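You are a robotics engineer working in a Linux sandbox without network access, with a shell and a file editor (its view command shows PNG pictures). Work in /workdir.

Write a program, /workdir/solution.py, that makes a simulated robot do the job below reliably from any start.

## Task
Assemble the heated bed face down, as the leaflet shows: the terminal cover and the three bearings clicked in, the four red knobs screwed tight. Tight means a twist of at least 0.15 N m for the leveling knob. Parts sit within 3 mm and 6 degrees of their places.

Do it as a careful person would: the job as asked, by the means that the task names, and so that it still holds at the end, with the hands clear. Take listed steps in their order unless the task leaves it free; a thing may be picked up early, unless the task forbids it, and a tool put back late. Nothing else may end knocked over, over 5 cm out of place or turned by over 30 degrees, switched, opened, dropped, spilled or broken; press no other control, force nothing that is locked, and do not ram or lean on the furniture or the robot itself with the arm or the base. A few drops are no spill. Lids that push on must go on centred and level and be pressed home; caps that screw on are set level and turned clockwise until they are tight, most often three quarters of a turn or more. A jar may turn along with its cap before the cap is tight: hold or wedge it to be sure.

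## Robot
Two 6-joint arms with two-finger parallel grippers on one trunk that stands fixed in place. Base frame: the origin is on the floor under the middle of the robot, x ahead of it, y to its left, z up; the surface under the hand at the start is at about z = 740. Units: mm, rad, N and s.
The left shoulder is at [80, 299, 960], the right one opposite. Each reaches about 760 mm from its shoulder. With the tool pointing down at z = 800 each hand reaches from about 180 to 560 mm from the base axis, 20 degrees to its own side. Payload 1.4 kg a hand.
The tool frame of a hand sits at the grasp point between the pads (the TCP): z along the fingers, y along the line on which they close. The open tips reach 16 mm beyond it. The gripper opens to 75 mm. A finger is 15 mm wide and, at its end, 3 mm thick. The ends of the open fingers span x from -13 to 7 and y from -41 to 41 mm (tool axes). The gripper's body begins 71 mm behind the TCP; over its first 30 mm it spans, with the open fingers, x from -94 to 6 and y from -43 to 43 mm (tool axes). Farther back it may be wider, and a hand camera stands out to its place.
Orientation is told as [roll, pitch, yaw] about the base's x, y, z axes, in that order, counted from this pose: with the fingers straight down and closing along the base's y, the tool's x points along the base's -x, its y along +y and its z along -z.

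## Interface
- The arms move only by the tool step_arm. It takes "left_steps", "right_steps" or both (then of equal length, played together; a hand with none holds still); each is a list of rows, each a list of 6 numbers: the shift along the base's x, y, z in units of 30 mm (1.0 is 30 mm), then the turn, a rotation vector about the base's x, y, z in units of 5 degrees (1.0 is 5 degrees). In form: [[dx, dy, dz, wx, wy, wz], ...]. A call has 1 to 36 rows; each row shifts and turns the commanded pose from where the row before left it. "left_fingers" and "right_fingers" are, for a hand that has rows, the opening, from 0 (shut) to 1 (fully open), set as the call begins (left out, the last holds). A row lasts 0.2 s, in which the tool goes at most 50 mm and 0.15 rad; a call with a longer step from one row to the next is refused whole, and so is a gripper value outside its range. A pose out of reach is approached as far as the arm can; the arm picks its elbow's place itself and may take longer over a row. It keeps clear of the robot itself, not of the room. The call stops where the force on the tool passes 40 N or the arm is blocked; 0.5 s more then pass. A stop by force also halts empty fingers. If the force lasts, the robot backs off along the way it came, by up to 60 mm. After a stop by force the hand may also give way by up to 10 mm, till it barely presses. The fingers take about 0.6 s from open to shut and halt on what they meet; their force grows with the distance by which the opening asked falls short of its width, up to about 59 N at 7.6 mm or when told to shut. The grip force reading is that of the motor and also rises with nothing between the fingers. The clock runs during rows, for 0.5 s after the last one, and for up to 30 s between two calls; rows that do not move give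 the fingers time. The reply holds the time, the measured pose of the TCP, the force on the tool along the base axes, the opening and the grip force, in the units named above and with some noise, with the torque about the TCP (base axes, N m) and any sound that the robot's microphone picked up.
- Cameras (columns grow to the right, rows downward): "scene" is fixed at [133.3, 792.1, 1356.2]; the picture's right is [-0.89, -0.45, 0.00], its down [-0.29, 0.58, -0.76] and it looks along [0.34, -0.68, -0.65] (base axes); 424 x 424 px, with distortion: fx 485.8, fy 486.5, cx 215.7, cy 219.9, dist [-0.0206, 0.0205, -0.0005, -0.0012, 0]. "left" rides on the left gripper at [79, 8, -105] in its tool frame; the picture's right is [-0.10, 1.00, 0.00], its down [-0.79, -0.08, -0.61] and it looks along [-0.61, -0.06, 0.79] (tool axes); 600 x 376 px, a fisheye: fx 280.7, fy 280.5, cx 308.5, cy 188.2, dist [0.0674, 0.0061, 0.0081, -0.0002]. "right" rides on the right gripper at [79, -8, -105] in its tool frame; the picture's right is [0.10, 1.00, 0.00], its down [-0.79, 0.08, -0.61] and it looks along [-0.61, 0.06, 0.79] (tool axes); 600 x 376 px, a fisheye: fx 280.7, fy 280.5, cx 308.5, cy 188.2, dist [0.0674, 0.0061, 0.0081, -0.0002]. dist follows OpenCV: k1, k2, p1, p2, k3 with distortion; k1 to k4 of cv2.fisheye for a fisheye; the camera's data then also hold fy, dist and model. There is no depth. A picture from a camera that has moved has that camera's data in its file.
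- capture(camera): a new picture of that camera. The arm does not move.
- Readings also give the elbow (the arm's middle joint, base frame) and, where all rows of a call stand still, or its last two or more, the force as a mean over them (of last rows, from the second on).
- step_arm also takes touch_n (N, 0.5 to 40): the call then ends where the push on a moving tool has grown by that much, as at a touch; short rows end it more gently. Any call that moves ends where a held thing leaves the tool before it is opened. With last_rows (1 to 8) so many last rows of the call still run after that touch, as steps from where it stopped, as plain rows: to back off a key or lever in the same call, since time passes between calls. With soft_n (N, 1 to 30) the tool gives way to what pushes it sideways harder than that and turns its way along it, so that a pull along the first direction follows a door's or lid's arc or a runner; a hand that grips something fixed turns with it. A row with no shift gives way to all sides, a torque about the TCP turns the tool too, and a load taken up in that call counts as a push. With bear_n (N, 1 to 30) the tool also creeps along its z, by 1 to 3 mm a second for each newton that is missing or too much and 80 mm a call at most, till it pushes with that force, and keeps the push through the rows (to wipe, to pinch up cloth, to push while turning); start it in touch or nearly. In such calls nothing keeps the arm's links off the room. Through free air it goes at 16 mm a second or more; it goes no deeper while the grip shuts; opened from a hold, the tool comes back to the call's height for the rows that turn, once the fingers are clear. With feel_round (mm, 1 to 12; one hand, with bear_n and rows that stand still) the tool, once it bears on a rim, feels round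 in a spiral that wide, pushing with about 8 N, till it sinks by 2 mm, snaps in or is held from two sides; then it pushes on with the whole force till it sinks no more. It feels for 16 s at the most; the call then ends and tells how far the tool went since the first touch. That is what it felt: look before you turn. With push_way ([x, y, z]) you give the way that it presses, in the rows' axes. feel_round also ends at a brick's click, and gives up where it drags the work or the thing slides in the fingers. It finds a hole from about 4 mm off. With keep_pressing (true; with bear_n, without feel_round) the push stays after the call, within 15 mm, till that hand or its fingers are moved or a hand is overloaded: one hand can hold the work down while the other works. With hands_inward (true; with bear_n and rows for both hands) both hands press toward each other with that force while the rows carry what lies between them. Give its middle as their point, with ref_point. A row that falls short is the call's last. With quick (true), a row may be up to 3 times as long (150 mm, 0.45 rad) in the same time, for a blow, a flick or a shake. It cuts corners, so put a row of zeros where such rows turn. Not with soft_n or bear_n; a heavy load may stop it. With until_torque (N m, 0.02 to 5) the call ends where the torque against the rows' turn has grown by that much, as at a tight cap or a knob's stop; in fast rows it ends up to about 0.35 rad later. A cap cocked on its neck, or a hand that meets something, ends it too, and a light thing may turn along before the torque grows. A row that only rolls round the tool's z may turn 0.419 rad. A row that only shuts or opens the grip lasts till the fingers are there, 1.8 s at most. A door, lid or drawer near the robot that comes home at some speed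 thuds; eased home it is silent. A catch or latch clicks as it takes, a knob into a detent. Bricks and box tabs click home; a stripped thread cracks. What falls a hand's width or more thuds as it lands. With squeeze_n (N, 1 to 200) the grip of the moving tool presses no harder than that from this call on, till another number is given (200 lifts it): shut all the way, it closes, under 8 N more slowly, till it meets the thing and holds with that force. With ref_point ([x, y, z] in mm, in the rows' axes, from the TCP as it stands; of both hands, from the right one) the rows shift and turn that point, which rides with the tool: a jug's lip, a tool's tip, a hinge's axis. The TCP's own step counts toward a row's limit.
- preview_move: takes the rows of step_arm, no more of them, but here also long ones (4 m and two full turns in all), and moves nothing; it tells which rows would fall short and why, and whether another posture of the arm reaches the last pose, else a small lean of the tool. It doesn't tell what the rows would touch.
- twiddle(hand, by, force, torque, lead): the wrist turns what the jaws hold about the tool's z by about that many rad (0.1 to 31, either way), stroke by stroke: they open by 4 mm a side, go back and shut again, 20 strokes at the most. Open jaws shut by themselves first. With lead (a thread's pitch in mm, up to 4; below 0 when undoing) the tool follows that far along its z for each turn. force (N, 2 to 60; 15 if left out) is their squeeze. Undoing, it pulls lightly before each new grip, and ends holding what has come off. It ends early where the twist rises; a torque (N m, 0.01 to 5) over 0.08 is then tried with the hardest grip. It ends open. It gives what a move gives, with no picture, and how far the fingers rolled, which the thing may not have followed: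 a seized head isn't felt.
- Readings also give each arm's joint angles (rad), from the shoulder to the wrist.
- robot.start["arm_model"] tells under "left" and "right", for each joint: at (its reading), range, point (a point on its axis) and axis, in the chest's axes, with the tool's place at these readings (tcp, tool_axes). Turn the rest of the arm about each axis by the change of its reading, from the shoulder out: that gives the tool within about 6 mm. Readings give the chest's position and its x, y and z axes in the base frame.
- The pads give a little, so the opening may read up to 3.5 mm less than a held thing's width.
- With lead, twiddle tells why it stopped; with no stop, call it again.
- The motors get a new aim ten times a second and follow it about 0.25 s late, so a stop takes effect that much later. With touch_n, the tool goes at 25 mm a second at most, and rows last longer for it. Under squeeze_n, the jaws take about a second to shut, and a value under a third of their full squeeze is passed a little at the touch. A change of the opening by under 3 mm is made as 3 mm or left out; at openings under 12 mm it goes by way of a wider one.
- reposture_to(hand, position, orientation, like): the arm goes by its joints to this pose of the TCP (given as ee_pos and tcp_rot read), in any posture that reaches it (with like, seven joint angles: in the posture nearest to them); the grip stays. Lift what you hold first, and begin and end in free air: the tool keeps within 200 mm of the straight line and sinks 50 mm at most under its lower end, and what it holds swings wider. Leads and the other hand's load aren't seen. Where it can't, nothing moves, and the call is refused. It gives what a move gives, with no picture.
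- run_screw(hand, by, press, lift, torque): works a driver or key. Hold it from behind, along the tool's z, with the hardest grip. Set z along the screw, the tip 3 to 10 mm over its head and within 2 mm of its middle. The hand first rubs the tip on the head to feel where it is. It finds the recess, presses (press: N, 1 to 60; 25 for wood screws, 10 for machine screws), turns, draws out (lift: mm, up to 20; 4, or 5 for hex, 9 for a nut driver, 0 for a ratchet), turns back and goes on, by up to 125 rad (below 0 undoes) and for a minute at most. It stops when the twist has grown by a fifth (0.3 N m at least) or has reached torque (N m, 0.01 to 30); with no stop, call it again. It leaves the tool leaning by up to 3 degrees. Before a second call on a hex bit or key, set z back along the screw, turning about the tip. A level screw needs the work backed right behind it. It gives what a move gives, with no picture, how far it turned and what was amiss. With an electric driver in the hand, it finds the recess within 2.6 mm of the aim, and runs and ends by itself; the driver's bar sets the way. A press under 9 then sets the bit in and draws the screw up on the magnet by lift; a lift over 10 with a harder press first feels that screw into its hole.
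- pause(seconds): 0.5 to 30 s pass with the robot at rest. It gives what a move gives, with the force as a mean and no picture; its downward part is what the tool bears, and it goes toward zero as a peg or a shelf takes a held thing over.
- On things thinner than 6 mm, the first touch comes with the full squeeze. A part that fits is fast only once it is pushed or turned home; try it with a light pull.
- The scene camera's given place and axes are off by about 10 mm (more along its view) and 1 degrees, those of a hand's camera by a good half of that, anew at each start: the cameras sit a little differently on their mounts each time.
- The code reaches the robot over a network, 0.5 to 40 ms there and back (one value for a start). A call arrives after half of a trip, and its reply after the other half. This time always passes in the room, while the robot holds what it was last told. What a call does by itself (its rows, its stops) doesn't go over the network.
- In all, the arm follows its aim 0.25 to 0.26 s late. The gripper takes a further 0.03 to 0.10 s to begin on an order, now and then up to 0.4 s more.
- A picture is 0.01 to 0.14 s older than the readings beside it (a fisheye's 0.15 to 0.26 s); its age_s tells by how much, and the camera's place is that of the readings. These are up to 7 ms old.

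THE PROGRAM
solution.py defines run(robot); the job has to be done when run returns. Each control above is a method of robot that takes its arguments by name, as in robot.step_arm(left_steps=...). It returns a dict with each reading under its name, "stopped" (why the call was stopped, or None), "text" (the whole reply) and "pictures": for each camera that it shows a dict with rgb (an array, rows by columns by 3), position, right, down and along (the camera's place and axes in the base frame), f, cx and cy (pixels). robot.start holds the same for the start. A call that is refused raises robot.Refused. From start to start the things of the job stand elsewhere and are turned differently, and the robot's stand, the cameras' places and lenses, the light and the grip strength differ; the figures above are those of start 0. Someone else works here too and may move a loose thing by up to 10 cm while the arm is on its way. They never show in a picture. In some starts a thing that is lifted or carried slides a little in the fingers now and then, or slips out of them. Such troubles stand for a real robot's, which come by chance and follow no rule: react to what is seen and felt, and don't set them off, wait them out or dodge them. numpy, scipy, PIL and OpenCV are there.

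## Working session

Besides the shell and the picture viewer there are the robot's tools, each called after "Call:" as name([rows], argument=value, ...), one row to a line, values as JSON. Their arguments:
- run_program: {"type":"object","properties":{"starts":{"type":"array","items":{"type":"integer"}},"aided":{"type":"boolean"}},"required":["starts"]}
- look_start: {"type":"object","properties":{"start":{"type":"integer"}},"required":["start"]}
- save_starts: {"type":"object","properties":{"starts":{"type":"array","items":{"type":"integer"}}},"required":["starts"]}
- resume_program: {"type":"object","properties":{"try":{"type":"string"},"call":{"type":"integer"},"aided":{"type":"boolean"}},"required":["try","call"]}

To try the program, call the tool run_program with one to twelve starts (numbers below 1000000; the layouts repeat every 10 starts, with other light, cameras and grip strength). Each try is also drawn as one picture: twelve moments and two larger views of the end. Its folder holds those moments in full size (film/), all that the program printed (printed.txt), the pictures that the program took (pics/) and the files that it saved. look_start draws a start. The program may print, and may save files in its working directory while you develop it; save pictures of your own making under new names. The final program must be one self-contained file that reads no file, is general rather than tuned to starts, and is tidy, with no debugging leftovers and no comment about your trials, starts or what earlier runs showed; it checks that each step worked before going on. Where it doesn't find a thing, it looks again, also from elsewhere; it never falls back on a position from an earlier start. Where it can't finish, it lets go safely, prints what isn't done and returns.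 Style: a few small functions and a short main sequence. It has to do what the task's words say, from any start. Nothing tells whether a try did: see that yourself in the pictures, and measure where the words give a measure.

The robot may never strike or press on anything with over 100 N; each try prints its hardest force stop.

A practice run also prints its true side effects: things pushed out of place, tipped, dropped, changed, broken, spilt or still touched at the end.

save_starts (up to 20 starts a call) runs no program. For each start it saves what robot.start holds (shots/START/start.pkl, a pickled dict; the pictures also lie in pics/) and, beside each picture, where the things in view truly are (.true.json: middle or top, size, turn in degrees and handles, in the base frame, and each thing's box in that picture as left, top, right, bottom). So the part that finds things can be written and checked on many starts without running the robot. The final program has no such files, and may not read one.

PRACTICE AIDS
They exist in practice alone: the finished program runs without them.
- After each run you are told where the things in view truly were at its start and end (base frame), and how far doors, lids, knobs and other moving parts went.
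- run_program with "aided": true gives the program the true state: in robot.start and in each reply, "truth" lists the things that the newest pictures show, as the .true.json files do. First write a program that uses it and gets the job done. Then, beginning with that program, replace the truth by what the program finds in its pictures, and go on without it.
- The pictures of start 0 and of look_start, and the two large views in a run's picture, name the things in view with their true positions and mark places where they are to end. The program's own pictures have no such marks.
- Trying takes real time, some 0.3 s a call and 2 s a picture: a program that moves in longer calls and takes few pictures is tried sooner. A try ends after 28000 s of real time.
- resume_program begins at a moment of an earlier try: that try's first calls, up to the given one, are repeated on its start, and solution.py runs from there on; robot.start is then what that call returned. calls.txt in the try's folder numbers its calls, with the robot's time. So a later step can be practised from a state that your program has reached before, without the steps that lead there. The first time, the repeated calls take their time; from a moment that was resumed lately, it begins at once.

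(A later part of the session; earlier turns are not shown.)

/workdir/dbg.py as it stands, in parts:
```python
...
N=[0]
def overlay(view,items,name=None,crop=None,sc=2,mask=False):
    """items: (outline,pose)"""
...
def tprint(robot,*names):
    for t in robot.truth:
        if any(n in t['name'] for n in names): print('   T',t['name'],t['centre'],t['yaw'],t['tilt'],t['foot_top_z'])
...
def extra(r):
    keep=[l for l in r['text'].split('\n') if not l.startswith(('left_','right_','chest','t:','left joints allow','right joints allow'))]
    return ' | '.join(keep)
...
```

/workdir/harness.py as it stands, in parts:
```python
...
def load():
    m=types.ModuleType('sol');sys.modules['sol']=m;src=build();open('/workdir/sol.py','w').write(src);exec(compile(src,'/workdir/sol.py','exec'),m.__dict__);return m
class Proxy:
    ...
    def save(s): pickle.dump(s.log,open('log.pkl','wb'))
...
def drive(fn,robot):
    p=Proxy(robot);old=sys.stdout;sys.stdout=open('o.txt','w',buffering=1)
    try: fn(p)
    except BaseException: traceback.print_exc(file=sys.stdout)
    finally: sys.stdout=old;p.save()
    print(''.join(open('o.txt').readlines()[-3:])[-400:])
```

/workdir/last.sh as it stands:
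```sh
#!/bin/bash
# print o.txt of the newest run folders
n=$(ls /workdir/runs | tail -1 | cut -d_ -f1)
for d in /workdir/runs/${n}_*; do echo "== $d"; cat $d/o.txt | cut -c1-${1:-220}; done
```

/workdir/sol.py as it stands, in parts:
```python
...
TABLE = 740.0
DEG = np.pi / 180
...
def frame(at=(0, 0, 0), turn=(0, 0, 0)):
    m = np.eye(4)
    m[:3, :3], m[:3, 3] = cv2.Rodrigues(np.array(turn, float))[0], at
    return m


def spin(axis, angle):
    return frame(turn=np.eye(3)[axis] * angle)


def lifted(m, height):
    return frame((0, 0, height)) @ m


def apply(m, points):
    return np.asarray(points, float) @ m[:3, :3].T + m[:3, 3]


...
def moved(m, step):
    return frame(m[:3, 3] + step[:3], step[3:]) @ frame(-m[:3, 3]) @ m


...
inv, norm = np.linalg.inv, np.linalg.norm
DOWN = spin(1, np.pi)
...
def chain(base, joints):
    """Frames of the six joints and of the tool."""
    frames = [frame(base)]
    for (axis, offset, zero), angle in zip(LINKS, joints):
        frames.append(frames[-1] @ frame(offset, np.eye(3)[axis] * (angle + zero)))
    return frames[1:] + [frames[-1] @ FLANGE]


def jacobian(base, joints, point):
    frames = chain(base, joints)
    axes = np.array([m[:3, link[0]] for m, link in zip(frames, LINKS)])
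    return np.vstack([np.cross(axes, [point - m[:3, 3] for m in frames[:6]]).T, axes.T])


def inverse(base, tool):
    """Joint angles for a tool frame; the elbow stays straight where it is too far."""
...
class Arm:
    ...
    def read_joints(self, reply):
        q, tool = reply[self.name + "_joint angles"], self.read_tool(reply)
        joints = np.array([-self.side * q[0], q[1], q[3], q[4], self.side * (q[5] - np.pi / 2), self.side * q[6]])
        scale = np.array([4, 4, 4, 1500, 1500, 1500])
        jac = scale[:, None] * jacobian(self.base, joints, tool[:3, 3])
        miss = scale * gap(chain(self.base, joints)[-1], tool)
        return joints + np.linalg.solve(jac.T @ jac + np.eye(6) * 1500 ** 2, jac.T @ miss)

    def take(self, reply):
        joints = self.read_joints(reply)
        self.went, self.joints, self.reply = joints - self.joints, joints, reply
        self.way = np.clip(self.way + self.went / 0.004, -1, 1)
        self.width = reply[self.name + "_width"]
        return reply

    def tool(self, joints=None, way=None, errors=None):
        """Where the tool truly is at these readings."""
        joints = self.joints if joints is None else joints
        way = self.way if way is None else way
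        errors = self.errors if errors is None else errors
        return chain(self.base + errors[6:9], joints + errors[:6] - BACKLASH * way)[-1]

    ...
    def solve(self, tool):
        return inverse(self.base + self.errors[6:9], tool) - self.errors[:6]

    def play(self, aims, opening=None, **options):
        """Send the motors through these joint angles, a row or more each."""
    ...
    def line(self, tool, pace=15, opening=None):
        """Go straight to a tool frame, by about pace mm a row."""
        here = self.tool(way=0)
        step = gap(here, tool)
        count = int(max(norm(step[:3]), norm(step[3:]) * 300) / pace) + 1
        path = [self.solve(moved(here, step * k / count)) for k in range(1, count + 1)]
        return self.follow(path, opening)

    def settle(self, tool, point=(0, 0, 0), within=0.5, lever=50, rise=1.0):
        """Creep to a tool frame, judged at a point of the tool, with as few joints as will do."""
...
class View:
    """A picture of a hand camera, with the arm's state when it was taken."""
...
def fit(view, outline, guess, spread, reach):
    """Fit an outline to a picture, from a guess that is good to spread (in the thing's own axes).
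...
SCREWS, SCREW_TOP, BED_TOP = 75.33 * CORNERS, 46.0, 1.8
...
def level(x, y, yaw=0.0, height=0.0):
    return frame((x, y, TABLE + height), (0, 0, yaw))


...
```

View /workdir/start0/pics/000_scene.png

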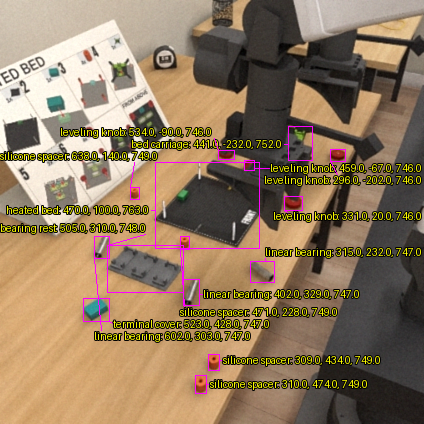

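```bash
cd /workdir; cat shots/0/pics/*scene.true.json 2>/dev/null | head -c 5000; ls shots/0 shots/0/pics; cat vis.py
```

```text
{"time_s": 0.0, "things": [{"name": "heated bed", "centre": [470.0, 100.0, 763.0], "size": [180.0, 180.0, 46.0], "yaw": -90.0, "tilt": 0, "foot_top_z": [740.0, 786.0], "box": [155, 162, 259, 248]}, {"name": "silicone spacer", "centre": [638.0, 140.0, 749.0], "size": [16.0, 16.0, 18.0], "yaw": -167.0, "tilt": 0, "foot_top_z": [740.0, 758.0], "box": [130, 187, 139, 199]}, {"name": "silicone spacer", "centre": [310.0, 474.0, 749.0], "size": [16.0, 16.0, 18.0], "yaw": 56.0, "tilt": 0, "foot_top_z": [740.0, 758.0], "box": [195, 375, 206, 393]}, {"name": "silicone spacer", "centre": [471.0, 228.0, 749.0], "size": [16.0, 16.0, 18.0], "yaw": -121.0, "tilt": 0, "foot_top_z": [740.0, 758.0], "box": [180, 236, 189, 249]}, {"name": "silicone spacer", "centre": [309.0, 434.0, 749.0], "size": [16.0, 16.0, 18.0], "yaw": 115.0, "tilt": 0, "foot_top_z": [740.0, 758.0], "box": [208, 354, 219, 370]}, {"name": "bed carriage", "centre": [441.0, -232.0, 752.0], "size": [169.0, 169.0, 25.0], "yaw": -83.0, "tilt": 0, "foot_top_z": [740.0, 765.0], "box": [288, 126, 312, 160]}, {"name": "terminal cover", "centre": [523.0, 428.0, 747.0], "size": [32.0, 22.0, 14.0], "yaw": 69.0, "tilt": 0, "foot_top_z": [740.0, 754.0], "box": [83, 298, 109, 321]}, {"name": "linear bearing", "centre": [402.0, 329.0, 747.0], "size": [45.0, 15.0, 15.0], "yaw": -77.0, "tilt": 0, "foot_top_z": [740.0, 755.0], "box": [183, 279, 199, 305]}, {"name": "linear bearing", "centre": [315.0, 232.0, 747.0], "size": [45.0, 15.0, 15.0], "yaw": -21.0, "tilt": 0, "foot_top_z": [740.0, 755.0], "box": [250, 261, 274, 282]}, {"name": "linear bearing", "centre": [602.0, 303.0, 747.0], "size": [45.0, 15.0, 15.0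], "yaw": -72.0, "tilt": 0, "foot_top_z": [740.0, 755.0], "box": [94, 236, 109, 258]}, {"name": "leveling knob", "centre": [331.0, 20.0, 746.0], "size": [36.0, 36.0, 13.0], "yaw": 42.0, "tilt": 0, "foot_top_z": [740.0, 753.0], "box": [284, 196, 302, 210]}, {"name": "leveling knob", "centre": [534.0, -90.0, 746.0], "size": [36.0, 36.0, 13.0], "yaw": 155.0, "tilt": 0, "foot_top_z": [740.0, 753.0], "box": [218, 150, 234, 159]}, {"name": "leveling knob", "centre": [459.0, -67.0, 746.0], "size": [36.0, 36.0, 13.0], "yaw": 168.0, "tilt": 0, "foot_top_z": [740.0, 753.0], "box": [244, 160, 254, 170]}, {"name": "leveling knob", "centre": [296.0, -202.0, 746.0], "size": [36.0, 36.0, 13.0], "yaw": -168.0, "tilt": 0, "foot_top_z": [740.0, 753.0], "box": [330, 149, 345, 161]}, {"name": "bearing rest", "centre": [505.0, 310.0, 748.0], "size": [64.0, 120.0, 16.0], "yaw": -90.0, "tilt": 0, "foot_top_z": [740.0, 755.0], "box": [107, 245, 183, 292]}]}shots/0:
pics
start.pkl

shots/0/pics:
000_left.json
000_left.png
000_left.true.json
000_right.json
000_right.png
000_right.true.json
000_scene.json
000_scene.png
000_scene.true.json
from dev import *
from PIL import Image
def T(R=np.eye(3),p=(0,0,0)):
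    M=np.eye(4);M[:3,:3]=R;M[:3,3]=p;return M
def inv(M): return T(M[:3,:3].T,-M[:3,:3].T@M[:3,3])
def app(M,P): return np.asarray(P,float)@M[:3,:3].T+M[:3,3]
def TW(x): return T(rv(x[3:]),x[:3])
K=dict(f=280.7,fy=280.5,cx=308.5,cy=188.2,dist=[0.0674,0.0061,0.0081,-0.0002])
def proj(P,k=K):
    P=np.asarray(P,float);r=np.hypot(P[...,0],P[...,1])+1e-12;t=np.arctan2(r,P[...,2]);t2=t*t;d=k['dist']
    s=t*(1+t2*(d[0]+t2*(d[1]+t2*(d[2]+t2*d[3]))))/r
    return np.stack([k['f']*s*P[...,0]+k['cx'],k['fy']*s*P[...,1]+k['cy']],-1)
def rays(uv,k=K):
    uv=np.asarray(uv,float);x=(uv[...,0]-k['cx'])/k['f'];y=(uv[...,1]-k['cy'])/k['fy'];r=np.hypot(x,y)+1e-12;t=r.copy();d=k['dist']
    for _ in range(12):
        t2=t*t;t=0.3*t+0.7*r/(1+t2*(d[0]+t2*(d[1]+t2*(d[2]+t2*d[3]))))
    s=np.sin(t)/r
    return np.stack([x*s,y*s,np.cos(t)],-1)
def samp(img,uv):
    sh=uv.shape[:-1];u=uv.reshape(-1,2)
    x=np.clip(u[:,0],0,img.shape[1]-1.001);y=np.clip(u[:,1],0,img.shape[0]-1.001)
    i=x.astype(int);j=y.astype(int);a=x-i;b=y-j
    if img.ndim==3: a=a[:,None];b=b[:,None]
    v=img[j,i]*(1-a)*(1-b)+img[j,i+1]*a*(1-b)+img[j+1,i]*(1-a)*b+img[j+1,i+1]*a*b
    return v.reshape(sh+img.shape[2:])
def seek(img,uv,n,reach,kind):
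    """kind 'step': img rises along n ; 'ridge': bright line. returns offset,strength"""
    s=np.arange(-reach-2,reach+2.01,.5);t=np.stack([-n[:,1],n[:,0]],1)
    pr=sum(samp(img,uv[:,None]+s[None,:,None]*n[:,None]+k*t[:,None]) for k in (-1,0,1))/3
    if kind=='step': g=pr[:,5:-1]-pr[:,1:-5]
    else: g=pr[:,3:-3]-np.maximum(pr[:,:-6],pr[:,6:])*.5-.25*(pr[:,:-6]+pr[:,6:])
    s=s[3:-3]
    k=np.argmax((g*(1-.3*(s/(reach+.5))**2))[:,1:-1],1)+1;i=np.arange(len(uv))
    a,b,c=g[i,k-1],g[i,k],g[i,k+1]
    o=np.clip(.5*(a-c)/np.minimum(a-2*b+c,-1e-6),-1,1)
    return s[k]+.5*o,b
def views(run,h=None):
    L=pickle.load(open(f'runs/{run}/log.pkl','rb'));out=[];last=L[0][2]
    for n,kw,r in L:
        if 'left_ee_pos' in r: last=r
        for c,p in r.get('pictures',{}).items():
            if c=='scene' or (h and c!=h): continue
            out.append(dict(h=c,rgb=p['rgb'],cam=T(camR(p),p['position']),r=last,tool=T(*pose(last,c)[::-1]),a=q2a(c,last[c+'_joint angles']),w=last[c+'_width'],truth=r.get('truth')))
    return out
def draw(rgb,sets,sc=2,crop=None):
    im=cv2.resize(np.ascontiguousarray(rgb),None,fx=sc,fy=sc,interpolation=cv2.INTER_CUBIC)
    for uv,col in sets:
        for u,v in np.reshape(uv,(-1,2)):
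            if np.isfinite(u) and abs(u)<2000 and abs(v)<2000: cv2.circle(im,(int(((u+.5)*sc-.5)*16),int(((v+.5)*sc-.5)*16)),14,col,-1,cv2.LINE_AA,4)
    if crop: im=im[int(crop[1]*sc):int(crop[3]*sc),int(crop[0]*sc):int(crop[2]*sc)]
    return im
def sheet(ims,cols,fn='v/a.png'):
    h=max(i.shape[0] for i in ims);w=max(i.shape[1] for i in ims)
    W=np.zeros((h*((len(ims)+cols-1)//cols),w*cols,3),np.uint8)
    for k,i in enumerate(ims): W[k//cols*h:k//cols*h+i.shape[0],k%cols*w:k%cols*w+i.shape[1]]=i
    Image.fromarray(W).save('/workdir/'+fn)
```

```bash
cd /workdir && ls runs | tail -8; ls runs/018_start0; tail -3 runs/018_start0/calls.txt | cut -c1-300; cat runs/018_start0/o.txt; cat t11.py
```

```text
014_start0
015_start0
016_start0
017_start0
018_start0
018_start13
018_start2
018_start8
calls.txt
film
film.png
log.pkl
o.txt
pics
printed.txt
solution.py
state.pkl
70 106.5 s step_arm
71 106.5 s capture
72 110.6 s step_arm
left [(array([476.,  83., 748.]), -89, np.float64(0.77)), (array([459.,  90., 730.]), -89, np.float64(0.78))] 0.32268834114074707
left 12 errors [ -0.    4.6  -4.7 -24.5  50.8 -10.2   0.    0.   -1.9  -0.3   5.   -5.9   0.8   3.   -1. ] rms [0.9 1.1 0.7 0.7 0.7 0.7] [0.4 0.8 0.2 0. ]
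[480.703 108.087 740.   ] -89.08215361864976
right [(array([474.,  80., 732.]), -95, np.float64(0.77)), (array([484.,  73., 726.]), -95, np.float64(0.79))] 0.31673216819763184
right 12 errors [  0.4  27.1 -24.6 -47.9  48.1  92.5  -0.1  -0.    0.9   0.9  -2.1   3.   -3.    3.   -9.3] rms [1.3 0.9 0.8 0.8 0.7 0.8] [ 0.2  0.  -0.6 -0.4]
[480.413 110.633 740.   ] -88.59917480417974
import harness,pickle,sys,time,glob;S=harness.load()
from sol import *
from dbg import *
import vis
for run in sys.argv[1:]:
  for d in sorted(glob.glob(f'runs/{run}*')):
    A,V,TR=pickle.load(open(d+'/state.pkl','rb'));print('==',d)
    tb=[t for t in TR if t['name']=='heated bed'][0];tb=level(*tb['centre'][:2],tb['yaw']*DEG)
    for n in A:
        X=tb@inv(A[n].bed)
        for v in V[n]: v.camera=X@v.camera
    for kind in ('cover','spacer','knob','bearing','carriage'):
        t0=time.time();G=gather(V['left']+V['right'],kind);T=[t for t in TR if t['name']==NAMES[kind]];s=''
        for p,w in G:
            t=min(T,key=lambda t:norm(t['centre'][:2]-p[:2,3]));e=p[:2,3]-t['centre'][:2]
            dy=wrap(heading(p)-t['yaw']*DEG,np.pi*(2 if kind=='carriage' else 1))/DEG if kind in('cover','bearing','carriage') else 0
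            s+=f' ({e[0]:.0f},{e[1]:.0f},{dy:.0f}|{w:.1f})' if norm(e)<12 else f' FALSE{p[:2,3].round()}|{w:.1f}'
        print(kind,len(G),'/',len(T),s,round(time.time()-t0,1))
```

```bash
cd /workdir && cat > rig.py <<'E'
import pickle,numpy as np,sol as S
from sol import *
from dbg import *
def restore(robot,path):
    st=pickle.load(open('/workdir/runs/'+path+'/state.pkl','rb'));A=st[0]
    for a in A.values():
        a.robot=robot
        if a.name+'_ee_pos' in robot.start: a.reply=robot.start
    return st
def world(a,TR):
    tb=[t for t in TR if t['name']=='heated bed'][0]
    return a.bed@inv(level(*tb['centre'][:2],tb['yaw']*DEG))
def tooldown(a,p,tilt=0,roll=0):
    o=np.array(p[:2])-a.base[:2]
    return frame(p)@spin(2,np.arctan2(o[1],o[0]))@spin(1,-tilt*DEG)@spin(2,roll*DEG)@DOWN
def show(a,tag=''):
    t=a.tool();c=a.tool(a.aim,0);r=a.reply;n=a.name
    print(tag,'tcp',t[:3,3].round(1),'cmd',c[:3,3].round(1),'F',r.get(n+'_mean force',r[n+'_wrist_force']),'T',r[n+'_torque'],'w',a.width,r[n+'_finger_force'],'dq',((a.aim-a.joints)*1000).round().astype(int),r['stopped'],extra(r)[:200])
def hold(a,n=3,**k): return a.play([a.aim]*n,**k)
def snap(robot,cam,name):
    from PIL import Image
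    import dbg
    dbg.N[0]+=1
    Image.fromarray(robot.capture(camera=cam)['pictures'][cam]['rgb']).save('d%03d_%s.png'%(dbg.N[0],name))
E
cat > solution.py <<'E'
import sys
sys.path.insert(0,'/workdir')
import harness,pickle,time
S=harness.load()
from sol import *
from dbg import *
from rig import *
def main(robot):
    A,V,TR=restore(robot,'018_start0');a=A['left'];X=world(a,TR)
    p=np.array([400,440,TABLE+40.])
    a.line(tooldown(a,p+(0,0,60)),30,opening=0);show(a)
    a.line(tooldown(a,p));a.settle(tooldown(a,p));show(a)
    # slow press, J1 only
    for k in range(14):
        j=a.aim.copy();j[1]+=0.012;a.play([j,j,j]);show(a,k)
    a.line(tooldown(a,p));show(a,'up')
    # touch stop
    path=[a.solve(tooldown(a,p-(0,0,d))) for d in range(5,70,5)]
    a.play(path,touch_n=8);show(a,'touch')
    hold(a);show(a,'hold');hold(a);show(a,'hold')
    a.play([a.solve(tooldown(a,p))]);hold(a);show(a,'up')
    a.play([a.solve(tooldown(a,p+(0,0,30)))]);hold(a);show(a,'up')
    # bear
    a.line(tooldown(a,p-(0,0,20)));show(a,'near')
    for b in (5,15,28):
        hold(a,10,bear_n=b);show(a,'bear%d'%b)
        hold(a);show(a,'hold')
    a.play([a.solve(tooldown(a,p+(0,0,30)))]);hold(a);show(a,'up')
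    # push the bed with the right hand
    a=A['right'];X=world(a,TR)
    q=apply(X,[440,-12,TABLE+16.8]);q=apply(X,[400,-12,TABLE+15])
    a.line(tooldown(a,q+(0,0,80)),30,opening=0);a.line(tooldown(a,q));show(a,'r')
    for k in range(1,7):
        a.line(tooldown(a,q+(0,12*k,0)),6);show(a,k);snap(robot,'right','push');tprint(robot,'heated')
    a.line(tooldown(a,q+(0,0,120)))
def run(robot): harness.drive(main,robot)
E
```

```text
(no output)
```

Call:
resume_program(try="018_start0", call=72, aided=true)

```text
start 0: the program ran to its end; ended at 188 s after 57 calls; force stops 0; side effects: none; picture: runs/019_start0/film.png
truly, at the start (base frame, mm): heated bed middle [470.0, 100.0, 763.0], turned -90.0 degrees; silicone spacer middle [638.0, 140.0, 749.0], turned -167.0 degrees; silicone spacer middle [310.0, 474.0, 749.0], turned 56.0 degrees; silicone spacer middle [471.0, 228.0, 749.0], turned -121.0 degrees; silicone spacer middle [309.0, 434.0, 749.0], turned 115.0 degrees; bed carriage middle [441.0, -232.0, 752.0], turned -83.0 degrees; terminal cover middle [523.0, 428.0, 747.0], turned 69.0 degrees; linear bearing middle [402.0, 329.0, 747.0], turned -77.0 degrees; linear bearing middle [315.0, 232.0, 747.0], turned -21.0 degrees; linear bearing middle [602.0, 303.0, 747.0], turned -72.0 degrees; leveling knob middle [331.0, 20.0, 746.0], turned 42.0 degrees; leveling knob middle [534.0, -90.0, 746.0], turned 155.0 degrees; leveling knob middle [459.0, -67.0, 746.0], turned 168.0 degrees; leveling knob middle [296.0, -202.0, 746.0], turned -168.0 degrees; bearing rest middle [505.0, 310.0, 748.0], turned -90.0 degrees
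truly, at the end (base frame, mm): heated bed middle [470.0, 98.0, 763.0], turned -89.0 degrees; silicone spacer middle [638.0, 140.0, 749.0], turned -167.0 degrees; silicone spacer middle [310.0, 474.0, 749.0], turned 56.0 degrees; silicone spacer middle [471.0, 228.0, 749.0], turned -121.0 degrees; silicone spacer middle [309.0, 434.0, 749.0], turned 115.0 degrees; bed carriage middle [441.0, -232.0, 752.0], turned -83.0 degrees; terminal cover middle [523.0, 428.0, 747.0], turned 69.0 degrees; linear bearing middle [402.0, 329.0, 747.0], turned -77.0 degrees; linear bearing middle [315.0, 232.0, 747.0], turned -21.0 degrees; linear bearing middle [602.0, 303.0, 747.0], turned -72.0 degrees; leveling knob middle [331.0, 20.0, 746.0], turned 42.0 degrees; leveling knob middle [534.0, -90.0, 746.0], turned 155.0 degrees; leveling knob middle [459.0, -67.0, 746.0], turned 168.0 degrees; leveling knob middle [296.0, -202.0, 746.0], turned -168.0 degrees; bearing rest middle [505.0, 310.0, 748.0], turned -90.0 degrees; leaflet middle [786.0, 100.0, 873.0], turned -93.0 degrees
   T heated bed [470.0, 100.0, 763.0] -90.0 0 [740.0, 786.0]
6 tcp [411.1  51.1 755.6] cmd [403.1  54.2 755.7] F [-2.7, -3.4, 0.4] T [0.03, -0.05, -0.02] w 0.0 45.7 dq [  9  28 -55  44  14  -7] None 
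   T heated bed [470.0, 100.0, 763.0] -90.0 0 [740.0, 786.0]
```

```bash
cd /workdir && ./last.sh 330
```

```text
== /workdir/runs/019_start0
 tcp [393.4 442.5 839.8] cmd [398.5 440.5 839.9] F [-3.1, -0.9, -0.8] T [-0.01, -0.04, -0.05] w 0.0 45.5 dq [ -6  13 -23  11   1   8] None 
 tcp [400.  439.8 780.3] cmd [400.1 440.7 780.2] F [-0.2, 0.5, -1.2] T [0.03, 0.01, 0.0] w 0.0 45.1 dq [ 3  0  0  0 -2  1] None 
0 tcp [399.9 439.9 780.3] cmd [398.1 439.9 776. ] F [-0.34, -0.23, 0.23] T [-0.04, 0.02, -0.01] w 0.0 44.9 dq [ 2 12  0  0 -1  3] None 
1 tcp [399.8 439.9 780.1] cmd [396.  439.  771.9] F [-2.06, -1.1, 0.76] T [0.01, -0.05, 0.0] w 0.0 45.5 dq [ 2 22  1 -1 -1  3] None 
2 tcp [399.2 439.6 778.8] cmd [393.9 438.2 767.8] F [-1.2, -0.66, 1.87] T [0.0, 0.03, -0.05] w 0.0 45.3 dq [ 2 31  0  0  0  3] None 
3 tcp [396.6 438.7 773.9] cmd [391.8 437.3 763.7] F [-1.95, -0.91, 1.59] T [0.01, 0.05, 0.03] w 0.0 45.1 dq [ 0 29  0 -2 -1  3] None 
4 tcp [394.9 437.8 770.2] cmd [389.6 436.4 759.6] F [-0.52, -0.21, 2.21] T [0.02, 0.02, -0.01] w 0.0 45.7 dq [ 1 30  0 -2  0  2] None 
5 tcp [391.  436.3 763.2] cmd [387.4 435.5 755.6] F [-2.74, -1.36, 1.61] T [0.02, -0.02, -0.04] w 0.0 45.2 dq [ 1 21  0 -4  0  3] None 
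6 tcp [390.6 436.1 762.5] cmd [385.1 434.5 751.6] F [-1.66, -0.76, 1.9] T [-0.02, 0.03, 0.05] w 0.0 45.7 dq [ 1 31  0 -2  0  3] None 
7 tcp [387.5 434.9 757. ] cmd [382.8 433.6 747.6] F [-3.29, -1.1, 1.79] T [0.03, -0.02, 0.02] w 0.0 45.5 dq [ 1 26  1 -5 -1  2] None 
8 tcp [385.6 434.  753.6] cmd [380.4 432.6 743.7] F [-2.01, -0.73, 1.94] T [0.01, 0.06, 0.0] w 0.0 44.6 dq [ 2 28  0 -4  0  2] None 
9 tcp [385.2 433.9 752.8] cmd [378.  431.6 739.8] F [-1.4, 0.04, 4.42] T [0.05, 0.0, 0.03] w 0.0 45.3 dq [ 1 38  0 -4  0  2] None 
10 tcp [385.2 433.8 752.7] cmd [375.6 430.6 735.9] F [-2.51, -0.6, 6.61] T [-0.01, -0.1, -0.01] w 0.0 45.6 dq [ 3 50  0 -4 -2  1] None 
11 tcp [385.4 433.9 752.3] cmd [373.1 429.6 732.1] F [-4.18, -1.11, 8.55] T [0.03, -0.16, -0.02] w 0.0 45.3 dq [  3  58   5 -10  -2   1] None 
12 tcp [385.4 433.9 752.2] cmd [370.6 428.5 728.3] F [-3.79, -1.02, 10.07] T [0.06, -0.16, -0.02] w 0.0 45.1 dq [  3  64  15 -19  -2   1] None 
13 tcp [385.4 433.9 752. ] cmd [368.  427.5 724.5] F [-2.52, -0.54, 11.6] T [0.08, -0.13, 0.02] w 0.0 45.1 dq [  3  75  14 -18  -2   1] None 
up tcp [401.5 440.3 780.5] cmd [400.6 440.1 780.2] F [2.2, 1.0, -1.2] T [-0.01, 0.02, -0.02] w 0.0 45.4 dq [ 2 -3  7 -3 -3 -2] None 
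touch tcp [404.8 441.9 752.9] cmd [405.  442.3 752.5] F [0.2, 0.5, 2.3] T [0.1, -0.07, 0.01] w 0.0 45.5 dq [0 0 0 0 0 0] stopped in row 12 (left hand): the force on the tool changed by as much as was asked; the commanded pose now lies on the row's line, as far along as the tool got stopped in row 12 (left hand): the force on the
hold tcp [404.8 441.9 753. ] cmd [405.  442.3 752.5] F [-0.26, -0.09, 0.89] T [0.07, -0.07, 0.02] w 0.0 45.6 dq [0 0 0 0 0 0] None 
hold tcp [404.8 441.9 753. ] cmd [405.  442.3 752.5] F [-0.56, -0.19, 0.61] T [0.0, -0.04, -0.01] w 0.0 44.9 dq [0 0 0 0 0 0] None 
up tcp [397.  438.8 772. ] cmd [400. 440. 780.] F [1.56, 0.59, -1.99] T [0.03, -0.06, 0.0] w 0.0 45.3 dq [  1 -14 -13  15  -5  -1] None 
up tcp [394.1 437.9 800.5] cmd [400. 440. 810.] F [-1.05, -0.49, -2.09] T [0.09, -0.02, 0.0] w 0.0 45.3 dq [ -1 -12 -23  15  -4   0] None 
near tcp [397.1 438.7 760. ] cmd [399.2 439.7 759.9] F [0.1, 0.7, -0.8] T [0.01, -0.01, -0.02] w 0.0 45.3 dq [ 0  3 -8  2 -1  0] None 
bear5 tcp [399.6 439.6 752.1] cmd [399.2 439.7 759.9] F [-1.45, -0.43, 3.38] T [-0.02, 0.1, 0.0] w 0.0 44.9 dq [  1 -15  -9  30  -1  -1] None 
hold tcp [399.6 439.6 751.8] cmd [399.2 439.7 759.9] F [-1.57, -0.11, 7.9] T [0.03, 0.04, 0.0] w 0.0 45.5 dq [  1 -17  -9  31  -1  -1] None 
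bear15 tcp [399.7 439.5 751.4] cmd [399.2 439.7 759.9] F [-4.09, -1.13, 13.95] T [0.07, -0.01, -0.07] w 0.0 46.5 dq [  2 -18  -8  31  -1  -1] None 
hold tcp [399.7 439.5 751.4] cmd [399.2 439.7 759.9] F [-5.14, -1.5, 16.91] T [0.07, -0.02, -0.03] w 0.0 45.3 dq [  2 -18  -8  31  -1  -1] None 
bear28 tcp [400.7 440.  750.2] cmd [399.2 439.7 759.9] F [-5.48, -1.38, 24.75] T [0.23, -0.32, -0.07] w 0.0 45.4 dq [  2 -32  12  12  -2  -1] None 
hold tcp [400.7 440.  750.2] cmd [399.2 439.7 759.9] F [-5.93, -1.32, 28.58] T [0.24, -0.31, -0.05] w 0.0 45.0 dq [  3 -32  12  12  -3  -1] None 
up tcp [400.9 440.  751.8] cmd [400. 440. 810.] F [4.74, 2.5, 5.85] T [0.02, -0.02, 0.01] w 0.0 45.4 dq [   3 -123  -45  163   -3   -2] None 
r tcp [414.7  -4.4 754.3] cmd [413.5  -3.1 754.6] F [-0.1, 0.1, 1.3] T [0.02, 0.02, -0.03] w 0.0 45.4 dq [ 2 -5  7 -3 -1  2] None 
1 tcp [415.6   8.  756.6] cmd [413.6   8.8 755.4] F [-4.6, -3.9, 0.8] T [0.0, -0.03, -0.01] w 0.0 45.3 dq [ 2 -3 10 -8 -1  2] None 
   T heated bed [470.0, 100.0, 763.0] -90.0 0 [740.0, 786.0]
2 tcp [413.3  18.1 755.9] cmd [412.9  20.2 755.2] F [-2.5, -1.5, 0.3] T [0.02, 0.03, 0.03] w 0.0 45.5 dq [ 2  3 -6 -3 -1  1] None 
   T heated bed [470.0, 100.0, 763.0] -90.0 0 [740.0, 786.0]
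3 tcp [416.6  28.4 763. ] cmd [413.7  31.8 757.4] F [-2.7, -3.6, 2.3] T [0.05, 0.05, -0.04] w 0.0 44.9 dq [  6  13  -4 -10   4  -1] None 
   T heated bed [470.0, 100.0, 763.0] -90.0 0 [740.0, 786.0]
4 tcp [419.7  49.  756. ] cmd [412.6  44.5 756.6] F [2.9, 2.8, 0.9] T [0.0, 0.0, -0.03] w 0.0 44.9 dq [  0  20 -40  52  -2  -2] None 
   T heated bed [470.0, 100.0, 763.0] -90.0 0 [740.0, 786.0]
5 tcp [412.6  47.6 755.3] cmd [407.2  48.8 754.5] F [1.5, -0.4, 0.8] T [0.01, 0.01, -0.02] w 0.0 45.2 dq [ 3  7 -9 13 12 -2] None 
   T heated bed [470.0, 100.0, 763.0] -90.0 0 [740.0, 786.0]
6 tcp [411.1  51.1 755.6] cmd [403.1  54.2 755.7] F [-2.7, -3.4, 0.4] T [0.03, -0.05, -0.02] w 0.0 45.7 dq [  9  28 -55  44  14  -7] None 
   T heated bed [470.0, 100.0, 763.0] -90.0 0 [740.0, 786.0]
```

```bash
cd /workdir && cat > t13.py <<'E'
import harness,pickle;S=harness.load()
from sol import *
L=pickle.load(open('runs/019_start0/log.pkl','rb'))
A=pickle.load(open('runs/018_start0/state.pkl','rb'))[0]
for n in A:
    a=A[n];cmd=chain(a.base,a.aim)[-1];R=[]
    for k,(nm,kw,r) in enumerate(L):
        if nm!='step_arm' or n+'_steps' not in kw: continue
        if r['stopped']: print(r['text'][:700]);break
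        for row in kw[n+'_steps']: cmd=moved(cmd,np.array(row)*np.repeat([30,5*DEG],3))
        q=a.read_joints(r);d=inverse(a.base,cmd)-q
        J=jacobian(a.base,q,chain(a.base,q)[-1][:3,3]);J[:3]/=1000
        tau=-J.T@np.r_[r.get(n+'_mean force',r[n+'_wrist_force']),r[n+'_torque']]
        R.append(np.r_[d,tau]);print((d*1000).round(),tau)
    R=np.array(R)
    for j in range(6):
        p=np.polyfit(R[:,j],R[:,6+j],1);print(j,p,np.std(R[:,6+j]-np.polyval(p,R[:,j])))
E
python t13.py | tail -75
```

```text
[ -9.  18. -32.  16.   2.  11.] [-0.056 -0.61  -1.182 -0.694 -0.046  0.071]
[-5.  3. -8. -2.  2.  6.] [ 0.11  -0.544 -0.477 -0.121  0.014  0.012]
[ 2.  4. -8.  2.  1.  3.] [ 0.262 -0.67  -1.117 -0.646  0.091 -0.016]
[-0.  6. -9.  3.  1. -1.] [ 0.195 -0.037  0.067  0.064  0.095  0.009]
[-2.  5. -8.  4.  2.  2.] [-0.07   0.085  0.469  0.342  0.002  0.027]
[-3.  4. -9.  3.  3.  3.] [-0.111  0.235  0.635  0.43  -0.076  0.032]
[-4.  4. -9.  3.  2.  4.] [-0.112  0.077  0.638  0.525 -0.083 -0.013]
[-3.  4. -9.  3.  2.  4.] [ 0.067  0.224  0.659  0.464  0.055 -0.022]
[-2.  4. -9.  3.  1.  4.] [-0.112 -0.187 -0.016  0.102 -0.057  0.026]
[-3.  5. -9.  3. -1.  4.] [ 0.058  0.341  0.749  0.473  0.014 -0.012]
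[-0.  4. -9.  3.  1.  5.] [-0.195 -0.407 -0.194  0.063 -0.131  0.025]
[-1. 16. -9.  3.  1.  7.] [ 0.044 -0.026 -0.145 -0.141  0.045  0.005]
[-2. 26. -8.  2.  1.  7.] [ 0.104 -0.1   -0.69  -0.543  0.055 -0.008]
[-2. 35. -9.  3.  2.  7.] [ 0.117  0.367 -0.231 -0.448  0.028  0.038]
[-3. 33. -9.  2.  1.  7.] [ 0.023  0.102 -0.599 -0.641  0.002 -0.04 ]
[-2. 34. -8.  2.  2.  7.] [ 0.013  0.626  0.116 -0.271 -0.009  0.004]
[-2. 25. -8. -0.  2.  7.] [ 0.141 -0.029 -0.9   -0.795  0.033  0.029]
[-2. 35. -9.  1.  2.  7.] [-0.01   0.24  -0.455 -0.585  0.037 -0.057]
[-2. 30. -8. -2.  2.  6.] [-0.073 -0.072 -1.047 -0.903 -0.045 -0.011]
[-2. 32. -9. -0.  2.  7.] [-0.013  0.147 -0.612 -0.686 -0.032 -0.004]
[-2. 42. -9. -0.  2.  7.] [-0.216  1.195  0.114 -0.59  -0.102 -0.017]
[-0. 54. -9. -0.  0.  5.] [-0.105  1.718 -0.014 -0.971  0.031  0.026]
[-0. 61. -3. -6. -0.  5.] [-0.136  2.063 -0.359 -1.45   0.003  0.042]
[ -0.  67.   6. -15.  -0.   5.] [-0.117  2.649 -0.001 -1.468 -0.002  0.033]
[ -0.  79.   6. -14.  -0.   5.] [-0.156  3.402  0.698 -1.281 -0.008 -0.016]
[-0.  1.  1. -1. -1.  2.] [-0.035 -0.01   0.675  0.614 -0.024  0.024]
t: 145.8
left_ee_pos: [402.2, 431.2, 756.5]
left_tcp_rot: [-0.045, 0.007, 0.4]
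left_wrist_force: [0.2, 0.5, 2.3]
left_torque: [0.1, -0.07, 0.01]
left_width: 0.0
left_finger_force: 45.5
left_joint angles: [-0.389, 0.794, 0.0, 1.648, 0.707, 1.525, 0.01]
left_elbow: [253.0, 379.1, 1144.9]
right_ee_pos: [212.8, -414.4, 951.0]
right_tcp_rot: [-0.023, 0.067, -0.094]
right_wrist_force: [-0.2, -1.2, 0.4]
right_torque: [-0.02, 0.03, 0.01]
right_width: 75.0
right_finger_force: 0.0
right_joint angles: [-0.508, -0.106, 0.0, 2.054, 1.244, 1.618, -0.414]
right_elbow: [53.1, -296.0, 1223.1]
left joints allow a turn about the tool's z of: [2.094, -2.094]
chest position: [0.0, -0.1, 959.9]
chest axes: [[1.0,
0 [ 3.873 -0.007] 0.11938466035206834
1 [38.642 -0.524] 0.4891221748219953
2 [40.656  0.192] 0.529287354551039
3 [55.638 -0.38 ] 0.5171499683933308
4 [-5.846  0.002] 0.054839983902960666
5 [0.609 0.004] 0.027714666451091448
[ 2. -8. 16. -8. -3.  0.] [-0.225 -1.211 -1.739 -1.396 -0.083  0.015]
[ 3. -9. 13. -6. -2.  2.] [-0.033  0.552  0.238 -0.077 -0.048  0.032]
[  4.  -9.  22. -15.  -2.   2.] [-0.001 -0.803 -1.585 -1.457  0.009 -0.011]
[  5.  -2.   6. -13.  -2.   1.] [-0.279 -0.435 -0.753 -0.706 -0.126 -0.02 ]
[ 11.  10.  12. -27.   3.  -1.] [ 0.441  0.203 -0.681 -1.183  0.071 -0.022]
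[ 6. -3. 26. 14. -5. -1.] [0.025 1.211 1.105 0.928 0.006 0.043]
[ 10. -14.  54. -20.  15.  -2.] [ 0.664  0.523  0.333  0.144  0.214 -0.039]
[20. 18. -4. 22. 23. -7.] [ 0.275 -0.6   -0.851 -0.996  0.093 -0.013]
[ -1. -34.  41. -24.  -6.  -2.] [-0.028  0.76   0.964  0.791 -0.008 -0.009]
0 [31.768 -0.118] 0.22780279019019994
1 [-18.495  -0.083] 0.7247036999362371
2 [31.393 -0.975] 0.8280275426774453
3 [ 4.661 -0.399] 0.862176385507583
4 [ 7.273 -0.004] 0.06652197672363044
5 [ 2.163 -0.001] 0.024781139869365167
```

View /workdir/runs/019_start0/film.png

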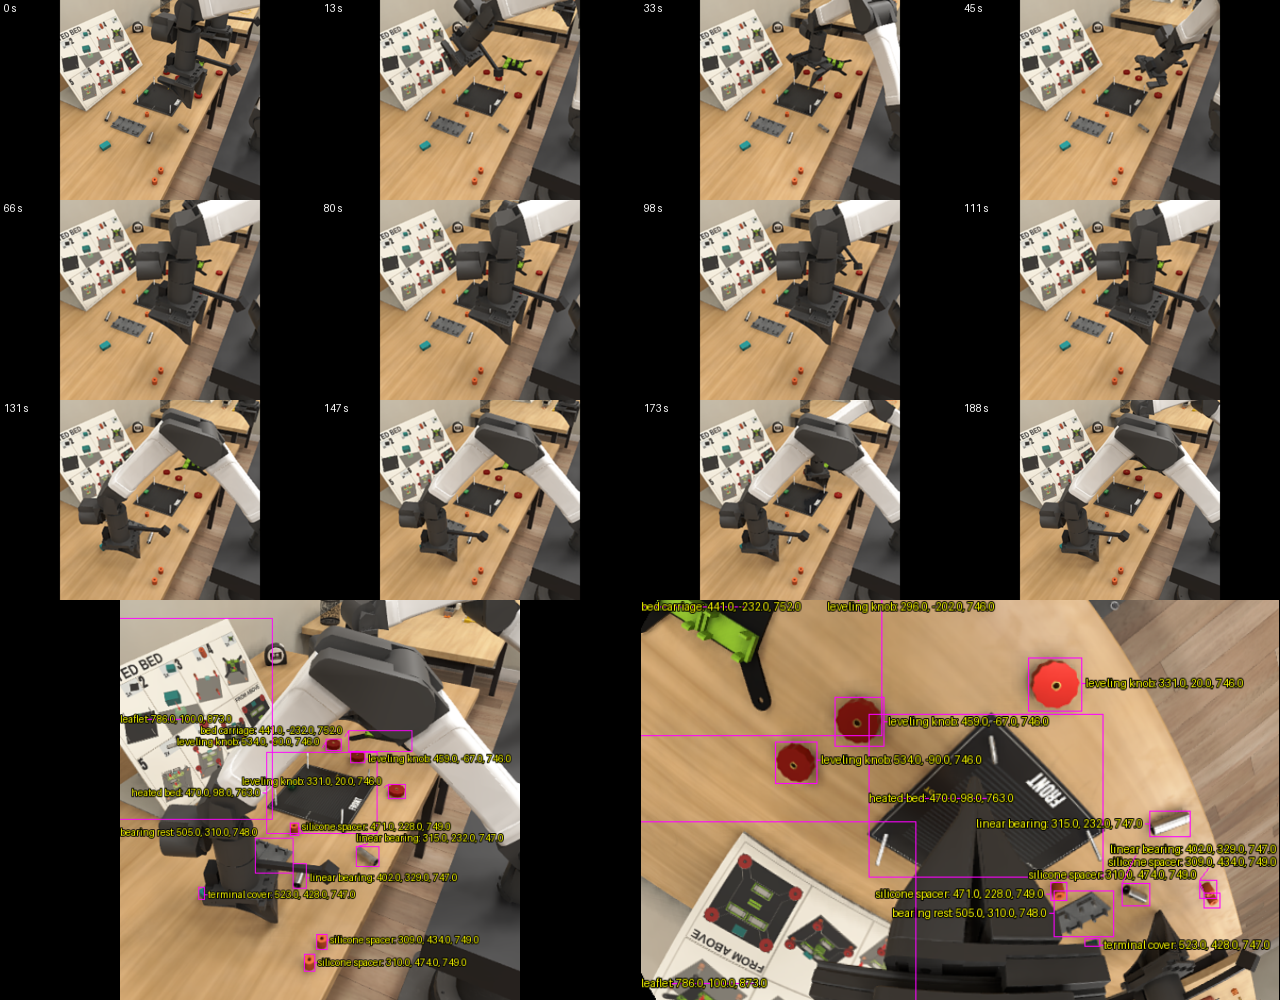

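```bash
cd /workdir && cat > solution.py <<'E'
import sys
sys.path.insert(0,'/workdir')
import harness,pickle,time
S=harness.load()
from sol import *
from dbg import *
from rig import *
def main(robot):
    A,V,TR=restore(robot,'018_start0');a=A['left'];X=world(a,TR)
    # resync test
    t=chain(a.base,a.solve(tooldown(a,(380,330,880))))[-1]
    e=Rotation.from_matrix((t@inv(DOWN))[:3,:3]).as_euler('xyz')
    r=a.take(robot.reposture_to(hand='left',position=t[:3,3].tolist(),orientation=e.tolist()));a.aim=inverse(a.base,t);show(a,'repost');print(r['t'])
    for k in range(2):
        a.line(tooldown(a,(380,330,860-40*k)));show(a,'line')
    t=chain(a.base,a.joints)[-1];e=Rotation.from_matrix((t@inv(DOWN))[:3,:3]).as_euler('xyz');t0=a.reply['t']
    r=a.take(robot.reposture_to(hand='left',position=t[:3,3].tolist(),orientation=e.tolist()));a.aim=inverse(a.base,t);show(a,'repost');print(r['t']-t0)
    p=apply(X,[395,175,TABLE+30])
    a.line(tooldown(a,p+(0,0,60)),30,opening=30);a.line(tooldown(a,p));a.settle(tooldown(a,p));show(a);snap(robot,'left','pre')
    hold(a,5,opening=0);show(a,'grip')
    for k in range(1,8):
        a.line(tooldown(a,p+(-6*k,-18*k,0)),6);show(a,k);snap(robot,'scene','push');tprint(robot,'heated')
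    hold(a,5,opening=30)
    a.line(lifted(a.tool(),100))
def run(robot): harness.drive(main,robot)
E
```

```text
(no output)
```

Call:
resume_program(try="018_start0", call=72, aided=true)

```text
start 0: the program ran to its end; ended at 150 s after 32 calls; force stops 0; side effects: none; picture: runs/020_start0/film.png
truly, at the start (base frame, mm): heated bed middle [470.0, 100.0, 763.0], turned -90.0 degrees; silicone spacer middle [638.0, 140.0, 749.0], turned -167.0 degrees; silicone spacer middle [310.0, 474.0, 749.0], turned 56.0 degrees; silicone spacer middle [471.0, 228.0, 749.0], turned -121.0 degrees; silicone spacer middle [309.0, 434.0, 749.0], turned 115.0 degrees; bed carriage middle [441.0, -232.0, 752.0], turned -83.0 degrees; terminal cover middle [523.0, 428.0, 747.0], turned 69.0 degrees; linear bearing middle [402.0, 329.0, 747.0], turned -77.0 degrees; linear bearing middle [315.0, 232.0, 747.0], turned -21.0 degrees; linear bearing middle [602.0, 303.0, 747.0], turned -72.0 degrees; leveling knob middle [331.0, 20.0, 746.0], turned 42.0 degrees; leveling knob middle [534.0, -90.0, 746.0], turned 155.0 degrees; leveling knob middle [459.0, -67.0, 746.0], turned 168.0 degrees; leveling knob middle [296.0, -202.0, 746.0], turned -168.0 degrees; bearing rest middle [505.0, 310.0, 748.0], turned -90.0 degrees
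truly, at the end (base frame, mm): heated bed middle [443.0, 8.0, 763.0], turned -72.0 degrees; silicone spacer middle [638.0, 140.0, 749.0], turned -167.0 degrees; silicone spacer middle [310.0, 474.0, 749.0], turned 56.0 degrees; silicone spacer middle [471.0, 228.0, 749.0], turned -121.0 degrees; silicone spacer middle [309.0, 434.0, 749.0], turned 115.0 degrees; bed carriage middle [441.0, -232.0, 752.0], turned -83.0 degrees; terminal cover middle [523.0, 428.0, 747.0], turned 69.0 degrees; linear bearing middle [402.0, 329.0, 747.0], turned -77.0 degrees; linear bearing middle [315.0, 232.0, 747.0], turned -21.0 degrees; linear bearing middle [602.0, 303.0, 747.0], turned -72.0 degrees; leveling knob middle [327.0, 18.0, 746.0], turned 33.0 degrees; leveling knob middle [534.0, -90.0, 746.0], turned 155.0 degrees; leveling knob middle [467.0, -98.0, 746.0], turned -175.0 degrees; leveling knob middle [296.0, -202.0, 746.0], turned -168.0 degrees; bearing rest middle [505.0, 310.0, 748.0], turned -90.0 degrees; leaflet middle [786.0, 100.0, 873.0], turned -93.0 degrees
   T heated bed [448.0, 21.0, 763.0] -76.0 0 [740.0, 786.0]
7 tcp [359.8  60.2 770. ] cmd [361.3  56.9 769.9] F [-2.7, 3.3, -0.1] T [0.03, 0.09, 0.04] w 2.9 59.0 dq [  0  -3   1 -15   0   3] None 
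   T heated bed [443.0, 8.0, 763.0] -72.0 0 [740.0, 786.0]
```

```bash
cd /workdir && ./last.sh 330
```

```text
== /workdir/runs/020_start0
repost tcp [367.6 332.4 880.2] cmd [380. 330. 880.] F [-4.9, -1.5, -1.7] T [0.05, 0.11, -0.1] w 75.0 0.1 dq [ -1  18 -31 -13   5  62] None 
111.7
line tcp [376.2 330.3 858. ] cmd [379.  329.8 859.3] F [-2.0, 0.1, -0.6] T [0.02, -0.03, -0.03] w 75.0 0.1 dq [ 1 -1 -8  1  2  1] None 
line tcp [379.1 330.6 818.7] cmd [379.8 330.  819.5] F [1.0, -0.6, -1.0] T [-0.01, 0.0, 0.01] w 75.0 0.1 dq [ 1 -5  1 -1  0  1] None 
repost tcp [379.1 330.4 818.7] cmd [379.5 329.7 818.3] F [-0.8, -0.6, 0.2] T [-0.02, 0.03, 0.02] w 75.0 0.0 dq [1 0 0 0 0 1] None 
0.6999999999999886
 tcp [404.6 181.9 769.4] cmd [404.3 182.2 769.1] F [-0.2, 0.7, 0.7] T [-0.02, 0.03, 0.01] w 30.4 0.0 dq [ 0  0  0  0  0 -2] None 
grip tcp [404.6 182.  769.4] cmd [404.3 182.2 769.1] F [-1.5, 0.37, 0.58] T [-0.17, -0.11, 0.04] w 3.0 59.0 dq [ 0  0  0  0 -2  0] None 
1 tcp [399.7 170.1 769.7] cmd [399.  165.3 769.9] F [0.0, 1.8, -0.6] T [-0.15, -0.07, -0.02] w 2.9 58.8 dq [-8 -1 -2 -4 -4  2] None 
   T heated bed [467.0, 91.0, 763.0] -88.0 0 [740.0, 786.0]
2 tcp [390.8 153.  769.4] cmd [392.4 147.4 769.6] F [1.5, 0.8, 0.5] T [-0.19, -0.06, 0.04] w 2.9 59.2 dq [ -7  -1  -4 -12  -4   0] None 
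   T heated bed [462.0, 79.0, 763.0] -85.0 0 [740.0, 786.0]
3 tcp [383.8 134.6 769.3] cmd [385.4 129.6 769.8] F [-0.8, 2.5, 0.8] T [-0.16, -0.05, 0.03] w 2.9 59.1 dq [-5  1 -8 -6 -3  2] None 
   T heated bed [458.0, 66.0, 763.0] -82.0 0 [740.0, 786.0]
4 tcp [377.8 117.2 769.4] cmd [380.5 111.1 769.5] F [-2.0, 2.6, 1.0] T [-0.13, 0.01, 0.05] w 3.1 59.0 dq [ -6  -2  -3 -18  -2   5] None 
   T heated bed [456.0, 53.0, 763.0] -79.0 0 [740.0, 786.0]
5 tcp [373.4  98.1 769.6] cmd [373.8  93.4 769.8] F [-2.5, 2.7, 0.6] T [-0.12, 0.11, 0.03] w 3.1 59.3 dq [ -5  -3   1 -13  -1   0] None 
   T heated bed [453.0, 38.0, 763.0] -76.0 0 [740.0, 786.0]
6 tcp [367.8  79.7 769.6] cmd [367.8  75.2 769.9] F [-0.8, 3.2, 0.1] T [-0.08, 0.27, 0.07] w 2.9 59.0 dq [ -4  -2   0 -11  -4   1] None 
   T heated bed [448.0, 21.0, 763.0] -76.0 0 [740.0, 786.0]
7 tcp [359.8  60.2 770. ] cmd [361.3  56.9 769.9] F [-2.7, 3.3, -0.1] T [0.03, 0.09, 0.04] w 2.9 59.0 dq [  0  -3   1 -15   0   3] None 
   T heated bed [443.0, 8.0, 763.0] -72.0 0 [740.0, 786.0]
```

```bash
cd /workdir && cat > solution.py <<'E'
import sys
sys.path.insert(0,'/workdir')
import harness,pickle,time
S=harness.load()
from sol import *
from dbg import *
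from rig import *
def main(robot):
  A,V,TR=restore(robot,'018_start0')
  for n,spots in (('left',[(420,130,0,0),(420,130,20,0),(420,130,40,0),(450,130,10,80),(450,130,10,-80),(380,400,0,0),(560,370,35,0)]),('right',[(420,60,10,0),(420,60,25,0),(420,60,40,0),(420,60,10,90),(420,60,10,-90),(330,-380,0,0),(600,-380,35,0)])):
    a=A[n];X=world(a,TR)
    for x,y,tilt,roll in spots:
        onbed=abs(y-100)<90
        p=apply(X,[x,y,TABLE+(BED_TOP if onbed else 0)])
        T=tooldown(a,p,tilt,roll)@frame((-1,0,-16))
        a.line(lifted(T,80),30,opening=30);a.line(lifted(T,8));a.settle(lifted(T,8),within=1)
        v=View(a)
        b,s=fit(v,bed_outline,a.bed,(5,5,5,.02,.02,.02),8) if onbed else (a.bed,0)
        lo=lambda:(apply(a.tool(),[(5,17,16),(-3,17,16),(5,-17,16),(-3,-17,16)])[:,2].min()-p[2]).round(1)
        zs=[]
        for k in range(12):
            j=a.aim.copy();j[1]+=0.008 if k else 0.03;a.play([j,j]);zs.append(float(lo()))
            if a.aim[1]-a.joints[1]>0.042: break
        print(n,x,y,tilt,roll,'share %.2f'%s,'bed z at tip',(apply(b@inv(a.bed),p)-p).round(1),'tip z',zs[-4:])
        overlay(v,[(bed_outline,b)],'touch',sc=1)
        a.line(lifted(T,80))
    a.line(frame((230,a.side*420,950))@DOWN,40)
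def run(robot): harness.drive(main,robot)
E
```

```text
(no output)
```

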